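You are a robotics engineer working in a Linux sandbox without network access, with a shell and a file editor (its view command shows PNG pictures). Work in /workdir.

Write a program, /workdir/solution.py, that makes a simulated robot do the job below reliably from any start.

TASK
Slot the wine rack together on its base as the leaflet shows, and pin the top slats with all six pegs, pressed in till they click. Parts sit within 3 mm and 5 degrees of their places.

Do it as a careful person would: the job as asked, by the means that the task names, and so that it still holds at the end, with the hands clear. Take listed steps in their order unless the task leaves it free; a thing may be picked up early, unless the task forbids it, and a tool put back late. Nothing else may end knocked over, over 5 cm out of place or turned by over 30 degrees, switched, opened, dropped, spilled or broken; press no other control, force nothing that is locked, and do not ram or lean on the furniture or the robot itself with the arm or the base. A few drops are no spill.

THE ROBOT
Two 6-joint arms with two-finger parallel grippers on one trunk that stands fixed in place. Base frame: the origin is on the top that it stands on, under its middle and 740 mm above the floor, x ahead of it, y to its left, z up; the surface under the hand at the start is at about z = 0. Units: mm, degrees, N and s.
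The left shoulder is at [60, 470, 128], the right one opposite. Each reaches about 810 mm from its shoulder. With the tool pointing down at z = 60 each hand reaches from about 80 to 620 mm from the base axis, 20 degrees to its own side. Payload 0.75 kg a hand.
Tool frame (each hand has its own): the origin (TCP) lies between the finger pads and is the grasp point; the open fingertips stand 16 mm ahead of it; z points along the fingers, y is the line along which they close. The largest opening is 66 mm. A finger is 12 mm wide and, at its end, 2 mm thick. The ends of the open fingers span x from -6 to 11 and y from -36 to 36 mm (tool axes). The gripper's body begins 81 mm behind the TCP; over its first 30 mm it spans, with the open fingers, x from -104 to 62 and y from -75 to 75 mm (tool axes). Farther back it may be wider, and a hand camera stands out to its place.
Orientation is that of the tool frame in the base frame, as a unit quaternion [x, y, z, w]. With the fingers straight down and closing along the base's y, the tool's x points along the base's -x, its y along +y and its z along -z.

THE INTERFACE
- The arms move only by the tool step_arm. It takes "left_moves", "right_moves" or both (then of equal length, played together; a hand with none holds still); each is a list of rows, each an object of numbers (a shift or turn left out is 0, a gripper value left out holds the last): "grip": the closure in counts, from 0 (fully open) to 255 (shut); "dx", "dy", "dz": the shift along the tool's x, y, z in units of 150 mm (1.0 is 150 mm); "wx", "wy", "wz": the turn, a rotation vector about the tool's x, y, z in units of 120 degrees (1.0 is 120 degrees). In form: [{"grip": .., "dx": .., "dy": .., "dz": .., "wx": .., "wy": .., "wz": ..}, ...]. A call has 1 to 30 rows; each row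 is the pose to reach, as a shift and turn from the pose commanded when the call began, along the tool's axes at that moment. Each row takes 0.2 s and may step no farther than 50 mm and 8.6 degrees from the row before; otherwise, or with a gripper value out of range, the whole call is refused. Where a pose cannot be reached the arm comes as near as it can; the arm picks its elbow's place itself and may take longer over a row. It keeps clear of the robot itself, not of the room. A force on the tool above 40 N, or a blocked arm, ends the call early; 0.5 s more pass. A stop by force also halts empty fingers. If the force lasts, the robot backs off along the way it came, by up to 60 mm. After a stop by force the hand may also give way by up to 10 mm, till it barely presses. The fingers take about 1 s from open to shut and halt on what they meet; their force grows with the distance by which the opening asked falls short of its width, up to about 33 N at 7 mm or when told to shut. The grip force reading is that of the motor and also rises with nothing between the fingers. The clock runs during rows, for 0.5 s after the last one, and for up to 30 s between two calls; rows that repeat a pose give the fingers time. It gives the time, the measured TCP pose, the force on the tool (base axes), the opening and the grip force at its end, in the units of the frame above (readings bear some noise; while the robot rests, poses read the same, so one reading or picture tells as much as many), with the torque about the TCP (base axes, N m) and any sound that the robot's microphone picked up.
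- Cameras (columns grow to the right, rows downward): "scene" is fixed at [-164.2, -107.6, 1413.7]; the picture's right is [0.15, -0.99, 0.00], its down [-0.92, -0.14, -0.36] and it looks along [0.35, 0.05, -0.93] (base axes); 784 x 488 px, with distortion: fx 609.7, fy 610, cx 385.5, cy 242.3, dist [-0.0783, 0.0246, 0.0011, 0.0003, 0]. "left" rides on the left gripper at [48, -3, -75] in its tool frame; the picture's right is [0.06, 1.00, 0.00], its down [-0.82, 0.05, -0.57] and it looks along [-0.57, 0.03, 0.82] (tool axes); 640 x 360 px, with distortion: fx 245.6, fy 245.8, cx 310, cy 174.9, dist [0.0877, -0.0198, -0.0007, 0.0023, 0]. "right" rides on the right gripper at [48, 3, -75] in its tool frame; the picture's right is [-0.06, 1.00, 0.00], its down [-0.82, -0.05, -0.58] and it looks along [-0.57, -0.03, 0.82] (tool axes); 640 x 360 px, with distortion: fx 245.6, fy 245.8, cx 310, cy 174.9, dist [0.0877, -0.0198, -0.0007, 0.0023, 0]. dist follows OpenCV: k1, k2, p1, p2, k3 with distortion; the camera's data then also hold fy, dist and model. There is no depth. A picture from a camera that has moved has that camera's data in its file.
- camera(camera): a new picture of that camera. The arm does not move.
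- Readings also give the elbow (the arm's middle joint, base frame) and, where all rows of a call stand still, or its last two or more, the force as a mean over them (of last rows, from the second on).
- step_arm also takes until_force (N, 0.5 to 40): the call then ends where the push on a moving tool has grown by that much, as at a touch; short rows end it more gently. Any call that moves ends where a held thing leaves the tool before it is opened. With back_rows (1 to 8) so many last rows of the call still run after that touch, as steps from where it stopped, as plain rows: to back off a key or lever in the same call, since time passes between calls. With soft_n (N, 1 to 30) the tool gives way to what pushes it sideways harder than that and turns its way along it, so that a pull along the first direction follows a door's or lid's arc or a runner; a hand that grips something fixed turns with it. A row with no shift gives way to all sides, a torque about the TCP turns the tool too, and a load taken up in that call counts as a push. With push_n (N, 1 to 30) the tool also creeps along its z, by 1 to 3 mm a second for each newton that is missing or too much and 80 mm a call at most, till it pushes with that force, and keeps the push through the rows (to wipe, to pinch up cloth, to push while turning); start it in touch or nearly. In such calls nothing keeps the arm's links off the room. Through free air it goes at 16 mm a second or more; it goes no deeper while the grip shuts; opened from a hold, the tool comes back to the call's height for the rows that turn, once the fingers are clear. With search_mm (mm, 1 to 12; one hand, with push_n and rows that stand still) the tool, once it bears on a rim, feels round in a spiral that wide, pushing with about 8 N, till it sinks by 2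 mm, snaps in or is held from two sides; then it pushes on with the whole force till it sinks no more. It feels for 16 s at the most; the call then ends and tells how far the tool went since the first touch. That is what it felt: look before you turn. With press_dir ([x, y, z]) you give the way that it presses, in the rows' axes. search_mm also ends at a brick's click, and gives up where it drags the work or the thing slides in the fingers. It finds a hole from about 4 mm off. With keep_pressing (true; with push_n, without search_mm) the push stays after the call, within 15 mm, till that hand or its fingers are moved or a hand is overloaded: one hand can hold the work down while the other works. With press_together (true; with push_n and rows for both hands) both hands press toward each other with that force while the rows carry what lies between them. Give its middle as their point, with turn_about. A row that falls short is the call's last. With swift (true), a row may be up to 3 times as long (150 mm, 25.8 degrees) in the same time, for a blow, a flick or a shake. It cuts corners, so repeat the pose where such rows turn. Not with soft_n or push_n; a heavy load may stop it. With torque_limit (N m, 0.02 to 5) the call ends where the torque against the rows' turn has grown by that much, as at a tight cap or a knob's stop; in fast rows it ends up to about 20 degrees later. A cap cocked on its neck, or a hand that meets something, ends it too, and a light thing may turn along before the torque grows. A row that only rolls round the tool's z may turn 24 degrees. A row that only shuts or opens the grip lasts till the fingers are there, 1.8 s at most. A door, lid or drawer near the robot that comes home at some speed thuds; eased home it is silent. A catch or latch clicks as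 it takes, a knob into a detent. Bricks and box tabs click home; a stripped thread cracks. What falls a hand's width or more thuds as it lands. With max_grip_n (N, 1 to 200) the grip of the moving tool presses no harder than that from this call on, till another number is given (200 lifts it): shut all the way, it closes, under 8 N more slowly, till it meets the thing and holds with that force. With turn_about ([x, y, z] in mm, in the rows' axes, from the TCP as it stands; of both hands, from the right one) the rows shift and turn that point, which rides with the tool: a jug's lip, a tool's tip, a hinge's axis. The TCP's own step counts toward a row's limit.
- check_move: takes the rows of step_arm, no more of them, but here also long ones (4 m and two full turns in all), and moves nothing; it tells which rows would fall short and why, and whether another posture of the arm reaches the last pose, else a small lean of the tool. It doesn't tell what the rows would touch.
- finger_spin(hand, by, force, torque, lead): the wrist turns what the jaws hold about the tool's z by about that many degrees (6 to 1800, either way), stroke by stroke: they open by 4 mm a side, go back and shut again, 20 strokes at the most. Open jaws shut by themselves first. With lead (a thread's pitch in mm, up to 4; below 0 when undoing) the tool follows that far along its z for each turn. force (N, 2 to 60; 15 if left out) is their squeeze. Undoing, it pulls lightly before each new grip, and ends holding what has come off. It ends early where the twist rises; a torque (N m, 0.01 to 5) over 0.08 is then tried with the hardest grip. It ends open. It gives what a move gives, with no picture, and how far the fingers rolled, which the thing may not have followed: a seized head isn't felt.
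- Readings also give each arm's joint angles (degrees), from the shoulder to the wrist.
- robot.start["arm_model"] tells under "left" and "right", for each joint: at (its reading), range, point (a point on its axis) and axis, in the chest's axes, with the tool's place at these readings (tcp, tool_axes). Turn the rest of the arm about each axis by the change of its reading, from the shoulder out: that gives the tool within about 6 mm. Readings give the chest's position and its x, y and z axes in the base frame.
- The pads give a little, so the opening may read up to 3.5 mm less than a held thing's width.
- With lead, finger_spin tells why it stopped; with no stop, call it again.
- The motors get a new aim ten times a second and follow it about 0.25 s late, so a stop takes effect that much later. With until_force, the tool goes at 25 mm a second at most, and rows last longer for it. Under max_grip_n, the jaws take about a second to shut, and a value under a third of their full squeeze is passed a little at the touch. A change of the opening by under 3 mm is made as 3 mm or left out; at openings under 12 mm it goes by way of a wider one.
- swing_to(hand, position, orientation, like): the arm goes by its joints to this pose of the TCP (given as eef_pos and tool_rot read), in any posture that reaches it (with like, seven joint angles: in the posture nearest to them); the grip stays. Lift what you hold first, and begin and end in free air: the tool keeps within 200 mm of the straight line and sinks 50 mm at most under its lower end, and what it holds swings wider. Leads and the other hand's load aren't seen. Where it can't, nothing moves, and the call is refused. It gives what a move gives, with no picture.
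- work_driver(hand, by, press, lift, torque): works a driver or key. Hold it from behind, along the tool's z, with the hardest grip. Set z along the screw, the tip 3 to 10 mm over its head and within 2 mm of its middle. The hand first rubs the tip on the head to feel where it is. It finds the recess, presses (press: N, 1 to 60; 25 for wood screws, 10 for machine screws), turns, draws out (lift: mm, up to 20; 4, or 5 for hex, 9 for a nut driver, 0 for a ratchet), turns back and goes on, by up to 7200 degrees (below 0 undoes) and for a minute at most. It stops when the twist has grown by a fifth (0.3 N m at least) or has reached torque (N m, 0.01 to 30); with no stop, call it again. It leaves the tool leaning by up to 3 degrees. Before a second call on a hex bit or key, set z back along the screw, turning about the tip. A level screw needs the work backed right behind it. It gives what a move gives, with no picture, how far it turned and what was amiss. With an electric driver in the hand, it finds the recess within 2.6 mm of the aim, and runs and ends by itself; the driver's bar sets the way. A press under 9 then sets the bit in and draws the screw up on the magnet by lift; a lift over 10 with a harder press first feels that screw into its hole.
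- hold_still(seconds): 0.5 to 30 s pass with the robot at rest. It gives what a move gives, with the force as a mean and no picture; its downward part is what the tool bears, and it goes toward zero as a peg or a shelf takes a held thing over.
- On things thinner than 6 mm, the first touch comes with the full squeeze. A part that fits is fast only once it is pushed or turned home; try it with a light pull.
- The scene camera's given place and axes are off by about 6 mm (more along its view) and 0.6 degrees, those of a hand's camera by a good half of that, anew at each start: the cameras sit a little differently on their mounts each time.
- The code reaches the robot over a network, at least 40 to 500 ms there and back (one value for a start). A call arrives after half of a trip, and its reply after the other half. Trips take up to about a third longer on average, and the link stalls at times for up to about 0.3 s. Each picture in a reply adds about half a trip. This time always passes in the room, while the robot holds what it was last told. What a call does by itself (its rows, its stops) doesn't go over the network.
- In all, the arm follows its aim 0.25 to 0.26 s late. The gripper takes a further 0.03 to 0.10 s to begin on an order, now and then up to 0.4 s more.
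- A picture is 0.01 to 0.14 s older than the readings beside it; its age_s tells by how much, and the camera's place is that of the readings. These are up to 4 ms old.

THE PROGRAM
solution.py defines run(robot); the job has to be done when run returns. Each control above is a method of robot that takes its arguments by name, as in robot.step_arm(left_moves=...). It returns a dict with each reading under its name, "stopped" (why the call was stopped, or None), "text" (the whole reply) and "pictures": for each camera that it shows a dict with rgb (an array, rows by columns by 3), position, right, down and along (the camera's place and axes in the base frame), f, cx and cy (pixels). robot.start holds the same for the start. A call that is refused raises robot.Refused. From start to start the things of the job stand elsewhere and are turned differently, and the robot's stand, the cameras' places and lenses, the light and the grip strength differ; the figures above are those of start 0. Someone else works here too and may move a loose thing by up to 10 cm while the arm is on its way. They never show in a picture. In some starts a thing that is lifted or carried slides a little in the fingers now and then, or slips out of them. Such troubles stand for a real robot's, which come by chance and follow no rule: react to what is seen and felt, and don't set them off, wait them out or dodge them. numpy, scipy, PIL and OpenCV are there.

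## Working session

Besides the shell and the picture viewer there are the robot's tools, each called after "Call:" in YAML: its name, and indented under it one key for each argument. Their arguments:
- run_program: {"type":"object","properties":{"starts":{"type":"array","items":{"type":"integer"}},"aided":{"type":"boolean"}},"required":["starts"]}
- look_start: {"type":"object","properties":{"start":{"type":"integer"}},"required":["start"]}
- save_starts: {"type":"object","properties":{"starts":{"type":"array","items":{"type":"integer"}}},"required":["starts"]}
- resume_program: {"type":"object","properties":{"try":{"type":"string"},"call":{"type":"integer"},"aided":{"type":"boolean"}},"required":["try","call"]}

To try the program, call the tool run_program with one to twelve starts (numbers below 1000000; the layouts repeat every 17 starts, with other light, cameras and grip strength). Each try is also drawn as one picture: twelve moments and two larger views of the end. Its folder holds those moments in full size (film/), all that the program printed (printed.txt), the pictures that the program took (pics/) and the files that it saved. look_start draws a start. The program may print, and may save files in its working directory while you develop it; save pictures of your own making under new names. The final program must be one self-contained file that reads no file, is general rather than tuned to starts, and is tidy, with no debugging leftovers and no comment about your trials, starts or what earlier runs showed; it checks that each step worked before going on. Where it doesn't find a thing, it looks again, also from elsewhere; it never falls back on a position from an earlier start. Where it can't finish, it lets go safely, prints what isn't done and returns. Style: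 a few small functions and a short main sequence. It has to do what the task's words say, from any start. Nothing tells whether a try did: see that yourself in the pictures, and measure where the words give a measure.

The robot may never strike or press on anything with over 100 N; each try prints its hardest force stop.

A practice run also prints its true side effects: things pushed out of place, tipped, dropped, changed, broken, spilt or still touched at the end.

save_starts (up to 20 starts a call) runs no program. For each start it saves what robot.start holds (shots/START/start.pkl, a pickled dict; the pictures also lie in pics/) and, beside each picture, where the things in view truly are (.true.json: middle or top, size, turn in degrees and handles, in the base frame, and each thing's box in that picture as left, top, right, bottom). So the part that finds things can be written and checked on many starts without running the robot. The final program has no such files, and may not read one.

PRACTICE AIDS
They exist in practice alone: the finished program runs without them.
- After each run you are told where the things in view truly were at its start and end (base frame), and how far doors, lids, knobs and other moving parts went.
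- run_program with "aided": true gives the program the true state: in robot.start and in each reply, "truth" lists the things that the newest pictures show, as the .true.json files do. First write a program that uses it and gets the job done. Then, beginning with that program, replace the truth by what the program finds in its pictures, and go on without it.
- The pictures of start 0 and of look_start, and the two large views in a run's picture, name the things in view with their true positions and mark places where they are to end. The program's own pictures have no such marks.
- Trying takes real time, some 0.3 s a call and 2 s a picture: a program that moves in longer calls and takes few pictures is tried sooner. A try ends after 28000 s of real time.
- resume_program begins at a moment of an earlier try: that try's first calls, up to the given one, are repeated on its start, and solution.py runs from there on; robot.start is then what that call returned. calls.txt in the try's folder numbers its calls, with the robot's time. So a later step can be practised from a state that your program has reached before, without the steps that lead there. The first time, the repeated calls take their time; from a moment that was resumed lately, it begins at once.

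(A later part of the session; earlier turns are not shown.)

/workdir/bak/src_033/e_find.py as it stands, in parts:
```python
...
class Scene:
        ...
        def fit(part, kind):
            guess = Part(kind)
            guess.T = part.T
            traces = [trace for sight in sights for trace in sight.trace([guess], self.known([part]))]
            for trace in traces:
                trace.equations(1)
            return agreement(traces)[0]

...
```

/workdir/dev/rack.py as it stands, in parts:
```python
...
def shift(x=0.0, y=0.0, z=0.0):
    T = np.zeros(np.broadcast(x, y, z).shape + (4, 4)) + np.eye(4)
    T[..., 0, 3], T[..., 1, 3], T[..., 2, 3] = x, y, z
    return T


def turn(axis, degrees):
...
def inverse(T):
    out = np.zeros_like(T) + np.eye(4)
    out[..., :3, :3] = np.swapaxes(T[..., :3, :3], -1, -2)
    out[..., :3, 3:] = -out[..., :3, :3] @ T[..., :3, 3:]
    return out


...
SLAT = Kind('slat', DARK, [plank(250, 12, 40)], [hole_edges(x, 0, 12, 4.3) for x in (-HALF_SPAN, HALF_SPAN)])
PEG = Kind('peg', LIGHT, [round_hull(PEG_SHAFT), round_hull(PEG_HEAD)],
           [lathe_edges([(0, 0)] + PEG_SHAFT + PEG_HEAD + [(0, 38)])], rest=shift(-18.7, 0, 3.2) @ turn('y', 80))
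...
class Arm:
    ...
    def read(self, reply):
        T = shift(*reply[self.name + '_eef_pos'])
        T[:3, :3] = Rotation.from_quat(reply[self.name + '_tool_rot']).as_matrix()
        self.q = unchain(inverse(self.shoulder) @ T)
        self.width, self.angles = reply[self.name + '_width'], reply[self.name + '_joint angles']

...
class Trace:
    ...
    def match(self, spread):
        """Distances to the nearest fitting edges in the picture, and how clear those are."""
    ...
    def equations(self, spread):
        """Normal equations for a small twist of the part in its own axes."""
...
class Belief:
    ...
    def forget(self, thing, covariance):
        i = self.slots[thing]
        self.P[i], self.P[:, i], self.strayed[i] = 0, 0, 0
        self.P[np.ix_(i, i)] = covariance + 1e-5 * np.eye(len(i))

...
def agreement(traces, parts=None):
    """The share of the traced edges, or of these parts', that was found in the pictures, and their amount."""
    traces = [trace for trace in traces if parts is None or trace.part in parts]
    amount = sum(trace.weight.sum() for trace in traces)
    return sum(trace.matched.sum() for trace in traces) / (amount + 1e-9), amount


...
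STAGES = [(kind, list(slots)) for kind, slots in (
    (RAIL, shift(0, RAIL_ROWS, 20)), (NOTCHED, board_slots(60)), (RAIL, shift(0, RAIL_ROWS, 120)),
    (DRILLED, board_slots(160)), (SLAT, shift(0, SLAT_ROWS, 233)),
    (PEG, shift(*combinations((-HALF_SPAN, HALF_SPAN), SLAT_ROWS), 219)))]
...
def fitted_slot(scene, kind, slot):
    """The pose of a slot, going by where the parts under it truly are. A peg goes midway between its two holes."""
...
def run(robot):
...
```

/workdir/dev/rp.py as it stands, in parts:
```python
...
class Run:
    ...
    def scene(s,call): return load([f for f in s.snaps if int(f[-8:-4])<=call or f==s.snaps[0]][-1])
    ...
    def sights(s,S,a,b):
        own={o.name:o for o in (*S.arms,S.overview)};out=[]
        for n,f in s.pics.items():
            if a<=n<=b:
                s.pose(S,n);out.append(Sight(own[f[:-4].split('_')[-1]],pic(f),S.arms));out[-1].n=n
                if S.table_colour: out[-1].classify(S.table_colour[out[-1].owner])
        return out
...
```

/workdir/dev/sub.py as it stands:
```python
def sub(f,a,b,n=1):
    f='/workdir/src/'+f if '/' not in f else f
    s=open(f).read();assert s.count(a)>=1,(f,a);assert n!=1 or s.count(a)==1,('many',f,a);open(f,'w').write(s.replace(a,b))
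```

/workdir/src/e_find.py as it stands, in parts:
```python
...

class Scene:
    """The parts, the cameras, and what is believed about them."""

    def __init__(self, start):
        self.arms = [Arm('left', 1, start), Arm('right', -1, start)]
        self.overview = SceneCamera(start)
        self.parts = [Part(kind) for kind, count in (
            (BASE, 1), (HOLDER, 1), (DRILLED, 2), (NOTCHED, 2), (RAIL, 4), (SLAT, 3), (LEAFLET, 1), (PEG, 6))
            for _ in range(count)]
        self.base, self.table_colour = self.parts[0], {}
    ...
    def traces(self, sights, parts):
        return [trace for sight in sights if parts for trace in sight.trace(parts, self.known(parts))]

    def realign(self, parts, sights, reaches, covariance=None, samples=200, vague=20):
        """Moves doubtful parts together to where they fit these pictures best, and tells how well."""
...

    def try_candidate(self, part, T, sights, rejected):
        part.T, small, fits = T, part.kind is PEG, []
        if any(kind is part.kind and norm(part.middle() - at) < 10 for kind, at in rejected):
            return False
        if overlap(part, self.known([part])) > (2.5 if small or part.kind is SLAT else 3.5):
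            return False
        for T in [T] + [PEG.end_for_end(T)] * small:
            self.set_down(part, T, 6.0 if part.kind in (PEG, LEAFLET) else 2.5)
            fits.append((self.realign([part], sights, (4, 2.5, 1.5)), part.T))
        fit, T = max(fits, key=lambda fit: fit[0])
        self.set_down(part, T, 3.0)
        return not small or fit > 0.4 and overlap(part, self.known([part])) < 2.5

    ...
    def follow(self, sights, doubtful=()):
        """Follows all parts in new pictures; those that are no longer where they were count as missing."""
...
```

View /tmp/p.png

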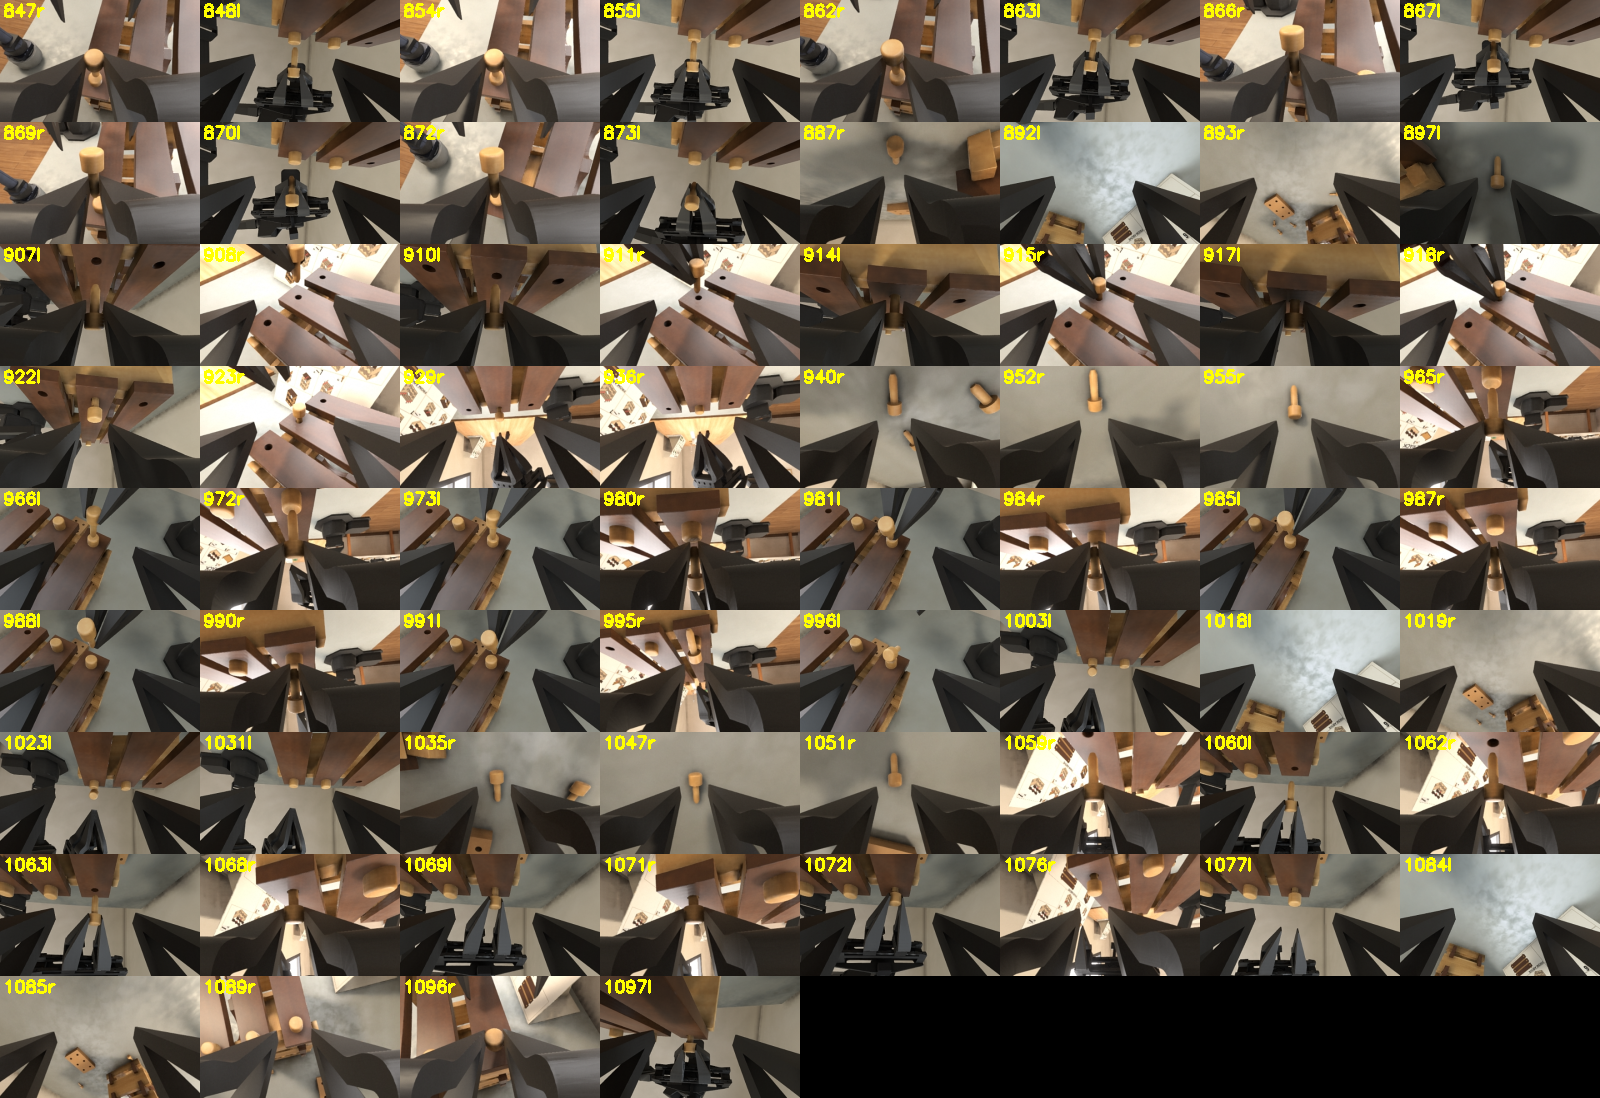

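```bash
cd /workdir; ./e <<'E'
from sub import sub
sub('e_find.py', '''    def try_candidate(self, part, T, sights, rejected):''', '''    def try_hole(self, peg, hole, sights):
        """A peg in a hole stands upright. Takes it to be so if that fits better than its pose, or well if it has none."""
        fits = [(0.5 if peg.T is None else self.realign([peg], sights, ()), peg.T)]
        was = np.eye(4) if peg.T is None else inverse(hole) @ peg.T
        for height in (2, 9, 16):
            peg.T = hole @ shift(0, 0, height) @ turn('z', np.degrees(np.arctan2(was[1, 0], was[0, 0])))
            fits.append((self.realign([peg], sights, (3, 2, 1.5), IN_HOLE), peg.T))
        peg.T = max(fits, key=lambda fit: fit[0])[1]
        if peg.T is not fits[0][1]:
            self.belief.forget(peg, IN_HOLE)
        return fits

    def try_candidate(self, part, T, sights, rejected):''')
sub('e_find.py', '''class Scene:
''', '''IN_HOLE = np.diag([0.6, 0.6, 2.5, 1.5, 1.5, 0]) ** 2


class Scene:
''')
E
cat > dev/t81.py <<'E'
"""in-hole fits for empty and filled holes, all looks of the peg stage"""
from rp import *
import re
def one(run):
    r=Run(run);L=open(r.dir+'/log.txt').read().split('\n');res=[]
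    marks=[(int(m[1]),l) for l in L if (m:=re.match(r'\[(\d+) .*(CARRY \w+ p|PRESS)',l))]
    for (a,l),(b,_) in zip(marks,marks[1:]):
        S=r.scene(a)
        if sum(p.kind is SLAT and p.home for p in S.parts)<3: continue
        calls=sorted(n for n in r.pics if a<n<=b);groups=[]
        for n in calls:
            if groups and groups[-1][-1]==n-1: groups[-1].append(n)
            else: groups.append([n])
        target=None
        if 'CARRY' in l:
            goal=np.array(re.findall(r'-> \[([^\]]*)\]',l)[0].split(),float)
        filled=[any(p.slot is s for p in S.parts) for s in STAGES[5][1]]
        for p in S.parts:
            if p.kind is PEG: p.T=p.slot=None;p.home=False
        peg=S.parts[-1]
        for gi,g in enumerate(groups[:2]):
            ss=r.sights(S,g[0],g[-1])
            for arm in S.arms: arm.load=None
            try: S.follow(ss)
            except Trouble: break
            for s,f in zip(STAGES[5][1],filled):
                hole=fitted_slot(S,PEG,s)
                if 'CARRY' in l and gi>1: continue
                peg.T=None;fits=S.try_hole(peg,hole,ss);best=max(fits[1:],key=lambda f:f[0]);peg.T=best[1]
                tr=S.traces(ss,[peg]);[t.equations(1) for t in tr];sh,am=agreement(tr)
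                res.append((f,best[0],sh,am,run[-3:],g[0],len(res)));peg.T=None
    return res
if __name__=='__main__':
    from multiprocessing import Pool
    with Pool(2,maxtasksperchild=1) as P: R=[x for r in P.imap(one,sys.argv[1:]) for x in r]
    for f in (False,True):
        v=np.array([x[1] for x in R if x[0]==f]);print(f,len(v),np.histogram(v,np.arange(-.5,1.21,.1))[0])
    for x in sorted([x for x in R if not x[0]],key=lambda x:-x[1])[:12]: print('%.2f %.2f %d %s %d'%x[1:6])
E
cd dev; time python3 t81.py 034_start90 034_start91 034_start92 034_start93 034_start94 034_start95 034_start96 034_start97
```

```text
False 612 [  0   0   2 158 108 251  47  34  11   1   0   0   0   0   0   0   0]
True 576 [  0   0   0   0   0 198  16  23  49  99  78  80  29   4   0   0   0]
0.41 0.28 85 t91 546
0.36 0.74 2 t93 944
0.33 0.25 30 t90 580
0.33 0.27 17 t96 459
0.32 0.31 19 t96 452
0.32 0.44 17 t94 534
0.31 0.21 91 t91 617
0.31 0.16 62 t90 488
0.31 0.32 20 t95 477
0.31 0.32 54 t94 598
0.31 0.15 54 t94 633
0.30 0.18 23 t92 483
real	0m15.414s
user	0m29.565s
sys	0m0.292s
```

```bash
cd /workdir && ls && cat dev/cfg.json && wc -l src/*.py && diff -r bak/src_036 src
```

```text
bak
build.py
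dev
e
pics
runs
shots
solution.py
src
start0
v
{"drop":["rail","notched board","drilled board","slat","peg"],"dropp":0.3,"dropat":[0,0.8],"misses":3,"overlays":false}
    87 src/a_math.py
   157 src/b_shapes.py
   161 src/c_arm.py
   290 src/d_vision.py
   475 src/e_find.py
   259 src/f_plan.py
   254 src/g_rack.py
   191 src/h_robot.py
   410 src/i_job.py
  2284 total
diff -r bak/src_036/e_find.py src/e_find.py
127a128,130
> IN_HOLE = np.diag([0.6, 0.6, 2.5, 1.5, 1.5, 0]) ** 2
> 
> 
318a322,333
> 
>     def try_hole(self, peg, hole, sights):
>         """A peg in a hole stands upright. Takes it to be so if that fits better than its pose, or well if it has none."""
>         fits = [(0.5 if peg.T is None else self.realign([peg], sights, ()), peg.T)]
>         was = np.eye(4) if peg.T is None else inverse(hole) @ peg.T
>         for height in (2, 9, 16):
>             peg.T = hole @ shift(0, 0, height) @ turn('z', np.degrees(np.arctan2(was[1, 0], was[0, 0])))
>             fits.append((self.realign([peg], sights, (3, 2, 1.5), IN_HOLE), peg.T))
>         peg.T = max(fits, key=lambda fit: fit[0])[1]
>         if peg.T is not fits[0][1]:
>             self.belief.forget(peg, IN_HOLE)
>         return fits
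```

```bash
cd /workdir && cat src/e_find.py
```

```text
# ---------------------------------------------------------------- finding parts on the table

CELL, CORNER, CELLS = 3.0, np.array([-12.0, -696.0]), (268, 464)


def unexplained(sight, known):
    """The picture's class maps without what the robot and the known parts account for."""
    sight.refresh()
    classes = sight.classes.copy()
    for part in known:
        classes[sight.silhouette(apply(part.T, part.kind.points)), :BARE] = 0
    for hull, T in sight.robot_solids():
        classes[sight.silhouette(apply(T, hull.corners))] = 0
    return classes


def votes(sights, maps, colour, level):
    """From -1 to 1 for each cell at this height: is it filled with this colour, as seen from all sides?"""
    x, y = np.meshgrid(*((np.arange(n // 4) * 4 + 1.5) * CELL + c for n, c in zip(CELLS, CORNER)))
    total = np.zeros(CELLS[::-1] + (3,), np.float32)
    for sight, classes in zip(sights, maps):
        local = apply(inverse(sight.T), np.dstack([x, y, 0 * x + level])).astype(np.float32)
        sharpness = cv2.resize(np.minimum(sight.focal[0] / norm(local), 1) * (local[..., 2] > 0), CELLS)[..., None]
        total += sharpness * cv2.remap(classes, cv2.resize(sight.pixels(local), CELLS), None, cv2.INTER_LINEAR)
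    return (total[..., colour] - total[..., BARE]) / (total.sum(2) + 0.4)


def stencils(kind, rest):
    """For a few heights, weights that reward the part's section and punish the space round it."""
    reach = int(norm(apply(rest, kind.edges[:, :3])[:, :2]).max() / CELL) + 6
    x, y = np.meshgrid(*[np.arange(-reach, reach + 1) * CELL] * 2)
    top = apply(rest, kind.edges[:, :3])[:, 2].max()
    levels = (0.35 * top, 0.8 * top, top + 22)
    distances = [distance_to(kind.wood, apply(inverse(rest), np.dstack([x, y, 0 * x + z]))) for z in levels]
    near = cv2.dilate(np.uint8(np.minimum(*distances[:2]) < 0), np.ones((9, 9), np.uint8)) > 0
    out = []
    for level, distance in zip(levels, distances):
        inside, ring = distance < 0, near & (distance > 3)
        weights = inside / max(inside.sum(), 1) - 0.5 * ring / ring.sum()
        out.append((level, np.float32(weights * (0.4 if inside.any() else 0.2) * 1.4)))
    return out


def candidates(sights, known, kind, rest):
    """Likely poses of a part of this kind on the table, best first."""
    maps = [unexplained(sight, known) for sight in sights]
    layers = [(votes(sights, maps, kind.colour, level), weights) for level, weights in stencils(kind, rest)]
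    headings = {PEG: range(0, 360, 15), LEAFLET: range(-130, -49, 3)}.get(kind, range(0, 180, 3))
    best, best_heading = np.full(CELLS[::-1], -9, np.float32), np.zeros(CELLS[::-1])
    for heading in headings:
        score = 0
        for layer, weights in layers:
            M = cv2.getRotationMatrix2D((len(weights) // 2,) * 2, -heading, 1)
            score += cv2.filter2D(layer, -1, cv2.warpAffine(weights, M, weights.shape), borderType=cv2.BORDER_CONSTANT)
        best_heading[score > best] = heading
        best = np.maximum(best, score)
    j, i = np.nonzero((best == cv2.dilate(best, np.ones((7, 7), np.uint8))) & (best > 0.05))
    order = np.argsort(-best[j, i])[:40]
    i, j = i[order], j[order]
    return shift(CORNER[0] + CELL * i, CORNER[1] + CELL * j) @ turn('z', best_heading[j, i]) @ rest


def filling(sights, known, colour, points):
    """From -1 to 1 for each point: is it filled with this colour, going by the pictures in which nothing hides it?"""
    total, solids = np.zeros((len(points), 3)), [solid for part in known for solid in part.solids()]
    alike = [part for part in known if part.kind.colour == colour and part.kind is not LEAFLET]
    for sight in sights:
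        maps = unexplained(sight, [])
        maps[..., colour] = unexplained(sight, alike)[..., colour]
        i = np.flatnonzero(total[:, BARE] < 1.5)
        local = apply(inverse(sight.T), points[i])
        pixels = sight.pixels(local)
        shown = sight.shows(pixels) & (local[:, 2] > 20)
        i, seen = i[shown], maps[tuple(pixels[shown, ::-1].round().astype(int).T)]
        wood = seen[:, BARE] < 0.5
        seen[wood] *= ~hidden(sight.T[:3, 3], points[i[wood]], solids)[:, None]
        total[i] += seen
    share = (3 * total[:, colour] - 2 * total.sum(1)) / (total.sum(1) + 2)
    i = np.flatnonzero(total.sum(1) < 1)
    share[i] -= 0.5 * (Room(solids).gaps([(np.zeros((1, 3)), shift(*points[i].T), 0)], 0.0) < 0)
    return share.clip(-1)


def landings(sights, known, kind, place, count=8, cell=5.0):
    """Poses about this place, also tilted or on top of others, in which a part fills what is unexplained."""
    origin, shape = np.r_[place[:2] - 55 * cell, cell / 2], (110, 110, 56)
    points = origin + cell * np.stack(combinations(*map(range, shape)), 1)
    shares = filling(sights, known, kind.colour, points)
    volume = np.pad(shares.reshape(shape), 1, constant_values=-0.5)
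    body = RANDOM.uniform(kind.low, kind.high, (300, 3))
    body = body[distance_to(kind.wood, body) < -1][:150] - kind.middle

    def score(poses):
        cells = (body @ np.swapaxes(poses[:, :3, :3], 1, 2) + poses[:, None, :3, 3] - origin) / cell + 1.5
        return volume.take(np.ravel_multi_index(cells.astype(int).T, volume.shape, 'clip')).mean(0)

    odds = np.maximum(shares, 1e-6) ** 3
    x, y, z = RANDOM.choice(points, 20000, p=odds / odds.sum()).T
    heading, roll = RANDOM.uniform(0, 360, (2, len(x)))
    poses = shift(x, y, z) @ turn('z', heading) @ turn('y', RANDOM.normal(0, 30, len(x))) @ turn('x', roll)
    poses = poses[np.argsort(-score(poses))[:400]]
    for reach in np.linspace(1, 0.1, 120):
        moved = poses @ twist(reach * RANDOM.normal(0, [20, 5, 5, 20, 5, 5], (len(poses), 6)))
        poses = np.where((score(moved) > score(poses))[:, None, None], moved, poses)
    poses, best = poses[np.argsort(-score(poses))], []
    while len(poses) and len(best) < count:
        best.append(poses[0] @ shift(*-kind.middle))
        apart = inverse(poses[0]) @ poses
        poses = poses[(norm(apart[:, :3, 3]) > 20) | (np.abs(np.einsum('kii->ki', apart)).min(1) < 0.9)]
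    return best


def overlap(part, others):
    """How deep the part reaches into any of the others."""
    return max([-distance_to(b.kind.solids, apply(inverse(b.T) @ a.T, a.kind.inner_points)).min()
                for other in others for a, b in ((part, other), (other, part))], default=-99)


def remember(*things):
    return [(thing, dict(vars(thing))) for thing in things]


def restore(states):
    for thing, state in states:
        vars(thing).update(state)


IN_HOLE = np.diag([0.6, 0.6, 2.5, 1.5, 1.5, 0]) ** 2


class Scene:
    """The parts, the cameras, and what is believed about them."""

    def __init__(self, start):
        self.arms = [Arm('left', 1, start), Arm('right', -1, start)]
        self.overview = SceneCamera(start)
        self.parts = [Part(kind) for kind, count in (
            (BASE, 1), (HOLDER, 1), (DRILLED, 2), (NOTCHED, 2), (RAIL, 4), (SLAT, 3), (LEAFLET, 1), (PEG, 6))
            for _ in range(count)]
        self.base, self.table_colour = self.parts[0], {}
        self.belief, self.phantoms = Belief([*self.arms, self.overview, *self.parts]), []

    def known(self, but=()):
        return [part for part in self.parts if part.T is not None and part not in but]

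    def missing(self):
        return [part for part in self.parts if part.T is None]

    def loose(self):
        return [part for part in self.known(self.fast()) if part.kind in HOLDS and not part.home]

    def rack(self):
        return [self.base] + [part for part in self.known() if part.slot is not None]

    def fast(self):
        """The parts that cannot be taken off the rack: pressed pegs, slats with a peg, planks with others on top."""
        racked = self.rack()[1:]
        top = max((part.slot[2, 3] for part in racked), default=0)
        pinned = [part.slot[1, 3] for part in racked if part.kind is PEG]
        return [part for part in racked
                if {PEG: part.home, SLAT: part.slot[1, 3] in pinned}.get(part.kind, part.slot[2, 3] < top)]

    def in_heap(self, part):
        """Tells whether the part has fallen over, or is close to one that has."""
        return overlap(part, [other for other in self.loose() if other.fallen()]) > -12

    def solids(self, but=()):
        return [solid for part in self.known([*but, *(arm.load for arm in self.arms)]) for solid in part.solids()]

    def other(self, arm):
        return self.arms[arm is self.arms[0]]

    def room(self, arm, solids, other_at=None):
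        """What this arm has to keep clear of; the other arm is taken to be parked unless its posture is given."""
        other = self.other(arm)
        if other_at is None:
            return Room(TABLE + FIXTURES + solids + other.solids(other.parked()))
        return Room(TABLE + FIXTURES + solids + other.solids(other_at) + (other.load.solids() if other.load else []))

    def set_down(self, part, T, doubt):
        """Takes the part to be resting at about T."""
        part.T = part.kind.righted(T)
        self.belief.forget(part, 0)
        self.slide([part], doubt)

    def unsettle(self, part, doubt):
        """Allows for the part having shifted and tipped by about doubt."""
        self.belief.loosen([part], doubt * np.array([1.5, 1, 1, 2, 0.7, 0.7]), part.T @ shift(*part.kind.middle))

    def slide(self, parts, doubt):
        """Allows for the parts having slid over the table together by about doubt."""
        heading = 120 / norm(parts[0].kind.high - parts[0].kind.low)
        self.belief.loosen(parts, doubt * np.array([1, 1, 0.01, 0.005, 0.005, heading]), shift(*parts[0].middle()))

    def jiggle(self, doubt):
        """Allows for the play in the rack's joints: planks tip sideways, slats slide along."""
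        for part in self.rack()[1:]:
            play = (0.3, 0.05, 0.03, 0.05, 0.01, 0.02) if part.kind is SLAT else (0.05, 0.05, 0.02, 0.12, 0.01, 0.02)
            self.belief.loosen([part], doubt * np.array(play), part.T)

    def traces(self, sights, parts):
        return [trace for sight in sights if parts for trace in sight.trace(parts, self.known(parts))]

    def realign(self, parts, sights, reaches, covariance=None, samples=200, vague=20):
        """Moves doubtful parts together to where they fit these pictures best, and tells how well."""
        traces = sorted(self.traces(sights, parts), key=lambda trace: -trace.weight.sum())[:4 + 2 * len(parts)]
        frame = parts[0].T
        views = [inverse(trace.sight.T) @ frame for trace in traces]

        def score(steps, reach):
            moves = twist(steps)
            return sum(t.evidence(A @ moves @ inverse(A), reach) for t, A in zip(traces, views)) + np.zeros(len(steps))

        covariance = self.belief.covariance(parts[0]) if covariance is None else covariance
        best = best_step(score, covariance, reaches, samples)
        for part in parts:
            part.T = frame @ twist(best) @ inverse(frame) @ part.T
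        return score(best[None], 1.5)[0] / (agreement(traces)[1] + vague)

    def learn_colours(self, sights):
        for owner in (*self.arms, self.overview):
            colours = np.vstack([sight.table_colours() for sight in sights if sight.owner is owner])
            redness = colours[:, 0] / colours[:, 1]
            self.table_colour[owner] = np.median(colours[redness < np.percentile(redness, 50)], 0)
        for sight in sights:
            sight.classify(self.table_colour[sight.owner])

    def calibrate(self, owner, sights):
        """Learns a camera's true geometry from its pictures of the known parts; tells how well they fit then."""
        for share, reaches in ((1.0, (14, 12, 10, 8, 6)), (0.1, (6, 5, 4, 3, 2, 2))):
            traces = self.traces(sights, self.known())
            step = best_step(lambda steps, reach: sum(t.evidence(twist(-steps @ t.sight.leverage.T), reach)
                                                      for t in traces) + np.zeros(len(steps)),
                             share * self.belief.covariance(owner), reaches, 400)
            self.belief.push(owner, step)
        self.belief.update(self.traces(sights, self.known()), (3, 2, 2), keep=False)
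        traces = self.traces(sights, self.known())
        self.belief.update(traces, (1.5, 1, 1), keep=False)
        return agreement(traces)[0]

    def find_base(self, sights):
        """Places the base by the overview alone."""
        overviews, guesses = [sight for sight in sights if sight.owner is self.overview], [(0, None)]
        for source in (overviews, sights):
            for T in candidates(source, [], BASE, BASE.rest)[:4]:
                self.set_down(self.base, T, 15.0)
                guesses.append((self.realign([self.base], overviews[-2:], (6, 4, 2.5, 1.5)), self.base.T))
        self.base.T = max(guesses, key=lambda guess: guess[0])[1]
        if self.base.T is not None:
            self.set_down(self.base, self.base.T, 15.0)
            self.belief.update(self.traces(overviews, [self.base]), (2, 1, 1))

    def calibrate_arms(self, sights):
        """Calibrates both arms on the base or, where that shows too poorly, on all that the other cameras find."""
        self.find_base(sights)
        weak = [arm for arm in self.arms if not self.calibrate_surely(arm, sights, 0.7)]
        if weak:
            self.forget_parts()
            self.find([sight for sight in sights if sight.owner not in weak])
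            weak = [arm for arm in weak if not self.calibrate_surely(arm, sights, 0.55)]
            self.forget_parts()
        return not weak

    def forget_parts(self):
        for part in self.parts:
            part.T = None

    def calibrate_surely(self, arm, sights, least):
        sights = [sight for sight in sights if sight.owner is arm]
        things = self.belief, self.overview, *self.known(), *self.arms, *sights
        before, tries = remember(*things), []
        while len(tries) < 5 and not any(fit > least + 0.05 for fit, _ in tries):
            tries.append((self.calibrate(arm, sights), remember(*things)))
            restore(before)
        fit, state = max(tries, key=lambda attempt: attempt[0])
        if fit > least:
            restore(state)
            self.belief.update(self.traces(sights, self.known()), (1,))
        return fit > least

    def place_missing(self, missing, sights, rejected):
        """Puts each missing part on the best free candidate."""
        for kind in dict.fromkeys(part.kind for part in missing):
            found = iter(candidates(sights, self.known(), kind, kind.rest))
            for part in [part for part in missing if part.kind is kind]:
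                if not any(self.try_candidate(part, T, self.near_enough(part, sights), rejected) for T in found):
                    part.T = None

    def near_enough(self, part, sights):
        return [sight for sight in sights if part.kind is not PEG or sight.owner is not self.overview]

    def place_lost(self, part, sights):
        """Puts a part where it fits best: where it was last seen, or standing, lying or leaning somewhere else."""
        kind, others, last, small = part.kind, self.known(), part.last_seen, part.kind is PEG
        sights = [copy.copy(sight) for sight in self.near_enough(part, sights)]
        for sight in sights:
            sight.classes = unexplained(sight, [other for other in self.loose() if other.kind.high[0] == kind.high[0]])
        poses = [T for rest in kind.ways_to_land() for T in candidates(sights, others, kind, rest)[:3]]
        fits = [self.try_landing(part, T, 0.5, sights) for T in [last.T, *poses, *map(kind.end_for_end, poses * small)]]
        if kind in HOLDS and not small:
            fits += [self.try_landing(part, T, 5.0, sights) for T in landings(sights, others, kind, last.middle())]
            best = sorted(fits, key=lambda fit: -fit[0])[:4]
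            fits += [self.try_landing(part, T, doubt, sights) for _, T in best for doubt in (2.0, 6.0)]
        worth, T = max(fits, key=lambda fit: fit[0])
        self.set_down(part, T, 2.0)
        self.unsettle(part, 0.3 if small else 2.0)
        if worth < (0.1 if small else 0.2) or not self.rests_well(part):
            part.T = None

    def try_landing(self, part, T, doubt, sights):
        """The best pose near T and its worth, which grows with how much of the part shows."""
        self.set_down(part, T, 4.0)
        self.unsettle(part, doubt)
        fit = self.realign([part], sights, (6, 4, 2.5, 1.5), samples=300, vague=20 if part.kind is PEG else 150)
        return fit * (1 if self.rests_well(part) else 0.6) * (1 - doubt / 100), part.T

    def rests_well(self, part):
        """Tells whether the part neither floats nor reaches into anything but loose parts, which may have moved."""
        lowest = apply(part.T, part.kind.points)[:, 2].min()
        return (max(overlap(part, self.known([part, *self.loose()])), -lowest) < 5
                and max(overlap(part, self.known([part])), -lowest) > -20)

    def try_hole(self, peg, hole, sights):
        """A peg in a hole stands upright. Takes it to be so if that fits better than its pose, or well if it has none."""
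        fits = [(0.5 if peg.T is None else self.realign([peg], sights, ()), peg.T)]
        was = np.eye(4) if peg.T is None else inverse(hole) @ peg.T
        for height in (2, 9, 16):
            peg.T = hole @ shift(0, 0, height) @ turn('z', np.degrees(np.arctan2(was[1, 0], was[0, 0])))
            fits.append((self.realign([peg], sights, (3, 2, 1.5), IN_HOLE), peg.T))
        peg.T = max(fits, key=lambda fit: fit[0])[1]
        if peg.T is not fits[0][1]:
            self.belief.forget(peg, IN_HOLE)
        return fits

    def try_candidate(self, part, T, sights, rejected):
        part.T, small, fits = T, part.kind is PEG, []
        if any(kind is part.kind and norm(part.middle() - at) < 10 for kind, at in rejected):
            return False
        if overlap(part, self.known([part])) > (2.5 if small or part.kind is SLAT else 3.5):
            return False
        for T in [T] + [PEG.end_for_end(T)] * small:
            self.set_down(part, T, 6.0 if part.kind in (PEG, LEAFLET) else 2.5)
            fits.append((self.realign([part], sights, (4, 2.5, 1.5)), part.T))
        fit, T = max(fits, key=lambda fit: fit[0])
        self.set_down(part, T, 3.0)
        return not small or fit > 0.4 and overlap(part, self.known([part])) < 2.5

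    def try_as(self, board, kind, T, sights):
        """By how much the edges that are found outweigh the others, were the board of this kind and at T."""
        guess = Part(kind)
        guess.T = T
        traces = [trace for sight in sights for trace in sight.trace([guess], self.known([board]))]
        for trace in traces:
            trace.equations(1)
        share, amount = agreement(traces)
        return (share - 0.5) * amount

    def sort_boards(self, boards, sights):
        """Tells the drilled boards from the notched ones by their top edges."""
        lead = {b: self.try_as(b, NOTCHED, b.T, sights) - self.try_as(b, DRILLED, b.T, sights) for b in boards}
        kinds = sorted((board.kind for board in boards), key=BOARDS.index)
        for board, kind in zip(sorted(boards, key=lambda board: -lead[board]), kinds):
            board.kind = kind

    def check_boards(self, sights):
        """Boards that were lost may have been mixed up or turned over. Puts that right; tells whether it had to."""
        mistaken = False
        for board in [part for part in self.loose() if part.kind in BOARDS and part.last_seen]:
            guesses = [(NOTCHED, board.T), (DRILLED, board.T), (DRILLED, board.T @ DRILLED.flip)]
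            fits = np.array([self.try_as(board, *guess, sights) for guess in guesses]) - [0, 0, 5]
            if fits.max() > fits[BOARDS.index(board.kind)] + 13:
                (board.kind, T), mistaken = guesses[fits.argmax()], True
                self.set_down(board, T, 1.0)
                self.unsettle(board, 1.0)
        return mistaken

    def recalibrate_overview(self, sights):
        self.belief.forget(self.overview, np.diag(self.overview.DOUBT ** 2) / 4)
        overviews = [sight for sight in sights if sight.owner is self.overview]
        self.calibrate(self.overview, overviews[-1:])
        self.belief.update(self.traces(overviews, self.known()), (1,))

    def find(self, sights):
        """Looks for all missing parts in these pictures: first the large ones, then the pegs."""
        for small in (False, True):
            wanted, rejected = [part for part in self.missing() if (part.kind is PEG) == small], list(self.phantoms)
            for part in wanted:
                if part.last_seen:
                    self.place_lost(part, sights)
            self.sift(wanted, sights)
            for _ in range(4):
                missing = [part for part in wanted if part.T is None and (small or not part.last_seen)]
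                self.place_missing(missing, sights, rejected)
                wrong = self.sift(missing, sights)
                rejected += wrong
                if not wrong:
                    break
        self.check_boards(sights)
        self.belief.update(self.traces(sights, self.known()), (1,))

    def sift(self, parts, sights):
        """Fits those of the parts that have just been placed, and takes back the ones that do not show there."""
        fresh, wrong = [part for part in parts if part.T is not None], []
        traces = self.fit_fresh(fresh, sights) if fresh else []
        for part in fresh:
            share, amount = likeness([t for t in traces if self.near_enough(part, [t.sight])], [part])
            if share < (0.53 if part.kind is PEG else 0.45) or amount < 15:
                wrong.append((part.kind, part.middle()))
                part.T = None
            elif part.last_seen and norm(part.middle() - part.last_seen.middle()) < 3:
                part.plainness *= 0.6
        return wrong

    def fit_fresh(self, fresh, sights):
        self.belief.update(self.traces(sights, self.known()), (2, 1.5), keep=False)
        self.sort_boards([part for part in fresh if part.kind in BOARDS], sights)
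        for part in fresh:
            if part.kind is not PEG:
                self.realign([part], sights, (4, 2.5, 1.5), np.diag([15.0 ** 2, 0, 0, 0, 0, 0]), 64)
        traces = self.traces(sights, self.known())
        self.belief.update(traces, (1.5, 1, 1), keep=False)
        return traces

    def follow(self, sights, doubtful=()):
        """Follows all parts in new pictures; those that are no longer where they were count as missing."""
        for part in self.known(self.rack() + [arm.load for arm in self.arms]):
            self.slide([part], 0.15)
        self.slide(self.rack(), 0.3)
        self.jiggle(1.0)
        for arm in self.arms:
            self.belief.P[arm_joints := self.belief.slots[arm][:6], arm_joints] += 0.01 ** 2
        for part in doubtful:
            self.realign([part], sights, (6, 4, 2.5, 1.5))
        traces = self.traces(sights, self.known())
        self.belief.update(traces, (2.5, 1.5, 1, 1))
        astray = [part for part in self.known() if self.is_astray(part, traces)]
        for part in astray:
            if part.slot is None or self.base not in astray:
                self.chase(part, sights)
        return traces

    def is_astray(self, part, traces):
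        """Tells whether the part is not where it was thought to be. The base stands for all that is fast on it."""
        fast = self.fast()
        share, amount = likeness(traces, [part, *fast * (part is self.base)])
        if part.kind is PEG:
            return share < 0.22 * part.plainness and amount > 25 and not part.home
        return share < (0.15 if part in fast else 0.35) * part.plainness and amount > (100 if part in fast else 60)

    def chase(self, part, sights):
        """Seeks a part ever farther from where it was; if it is not there, it counts as missing."""
        group = self.rack() if part is self.base else [part]
        before = remember(self.belief, self.overview, *self.arms, *self.parts, *sights)
        holder = next((arm for arm in self.arms if arm.load is part), None)
        for far in (1, 4, 8)[:2 + (part is self.base)]:
            if holder:
                self.belief.loosen(group, [4 * far, 1, 4 * far, 2, 6 * far + 12 * (part.kind is PEG), 2], holder.pose())
            elif part.slot is not None or part.fallen():
                self.unsettle(part, 2.5 * far)
            else:
                self.slide(group, 7.0 * (far if part is self.base else 1))
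            self.realign(group, sights, (10, 7, 5, 3, 2, 1.5), samples=300 * far)
            traces = self.traces(sights, group)
            self.belief.update(traces, (2.5, 1.5, 1, 1))
            share, amount = likeness(traces)
            if share > 0.45 and amount > 15:
                part.home = part.home and (part in self.fast() or misfit(self, part, part.slot).max() < 3)
                return
            restore(before)
        if holder or part is self.base:
            part.plainness *= 0.8
            raise Trouble('the %s cannot be made out' % part.kind.name)
        part.lose()
```

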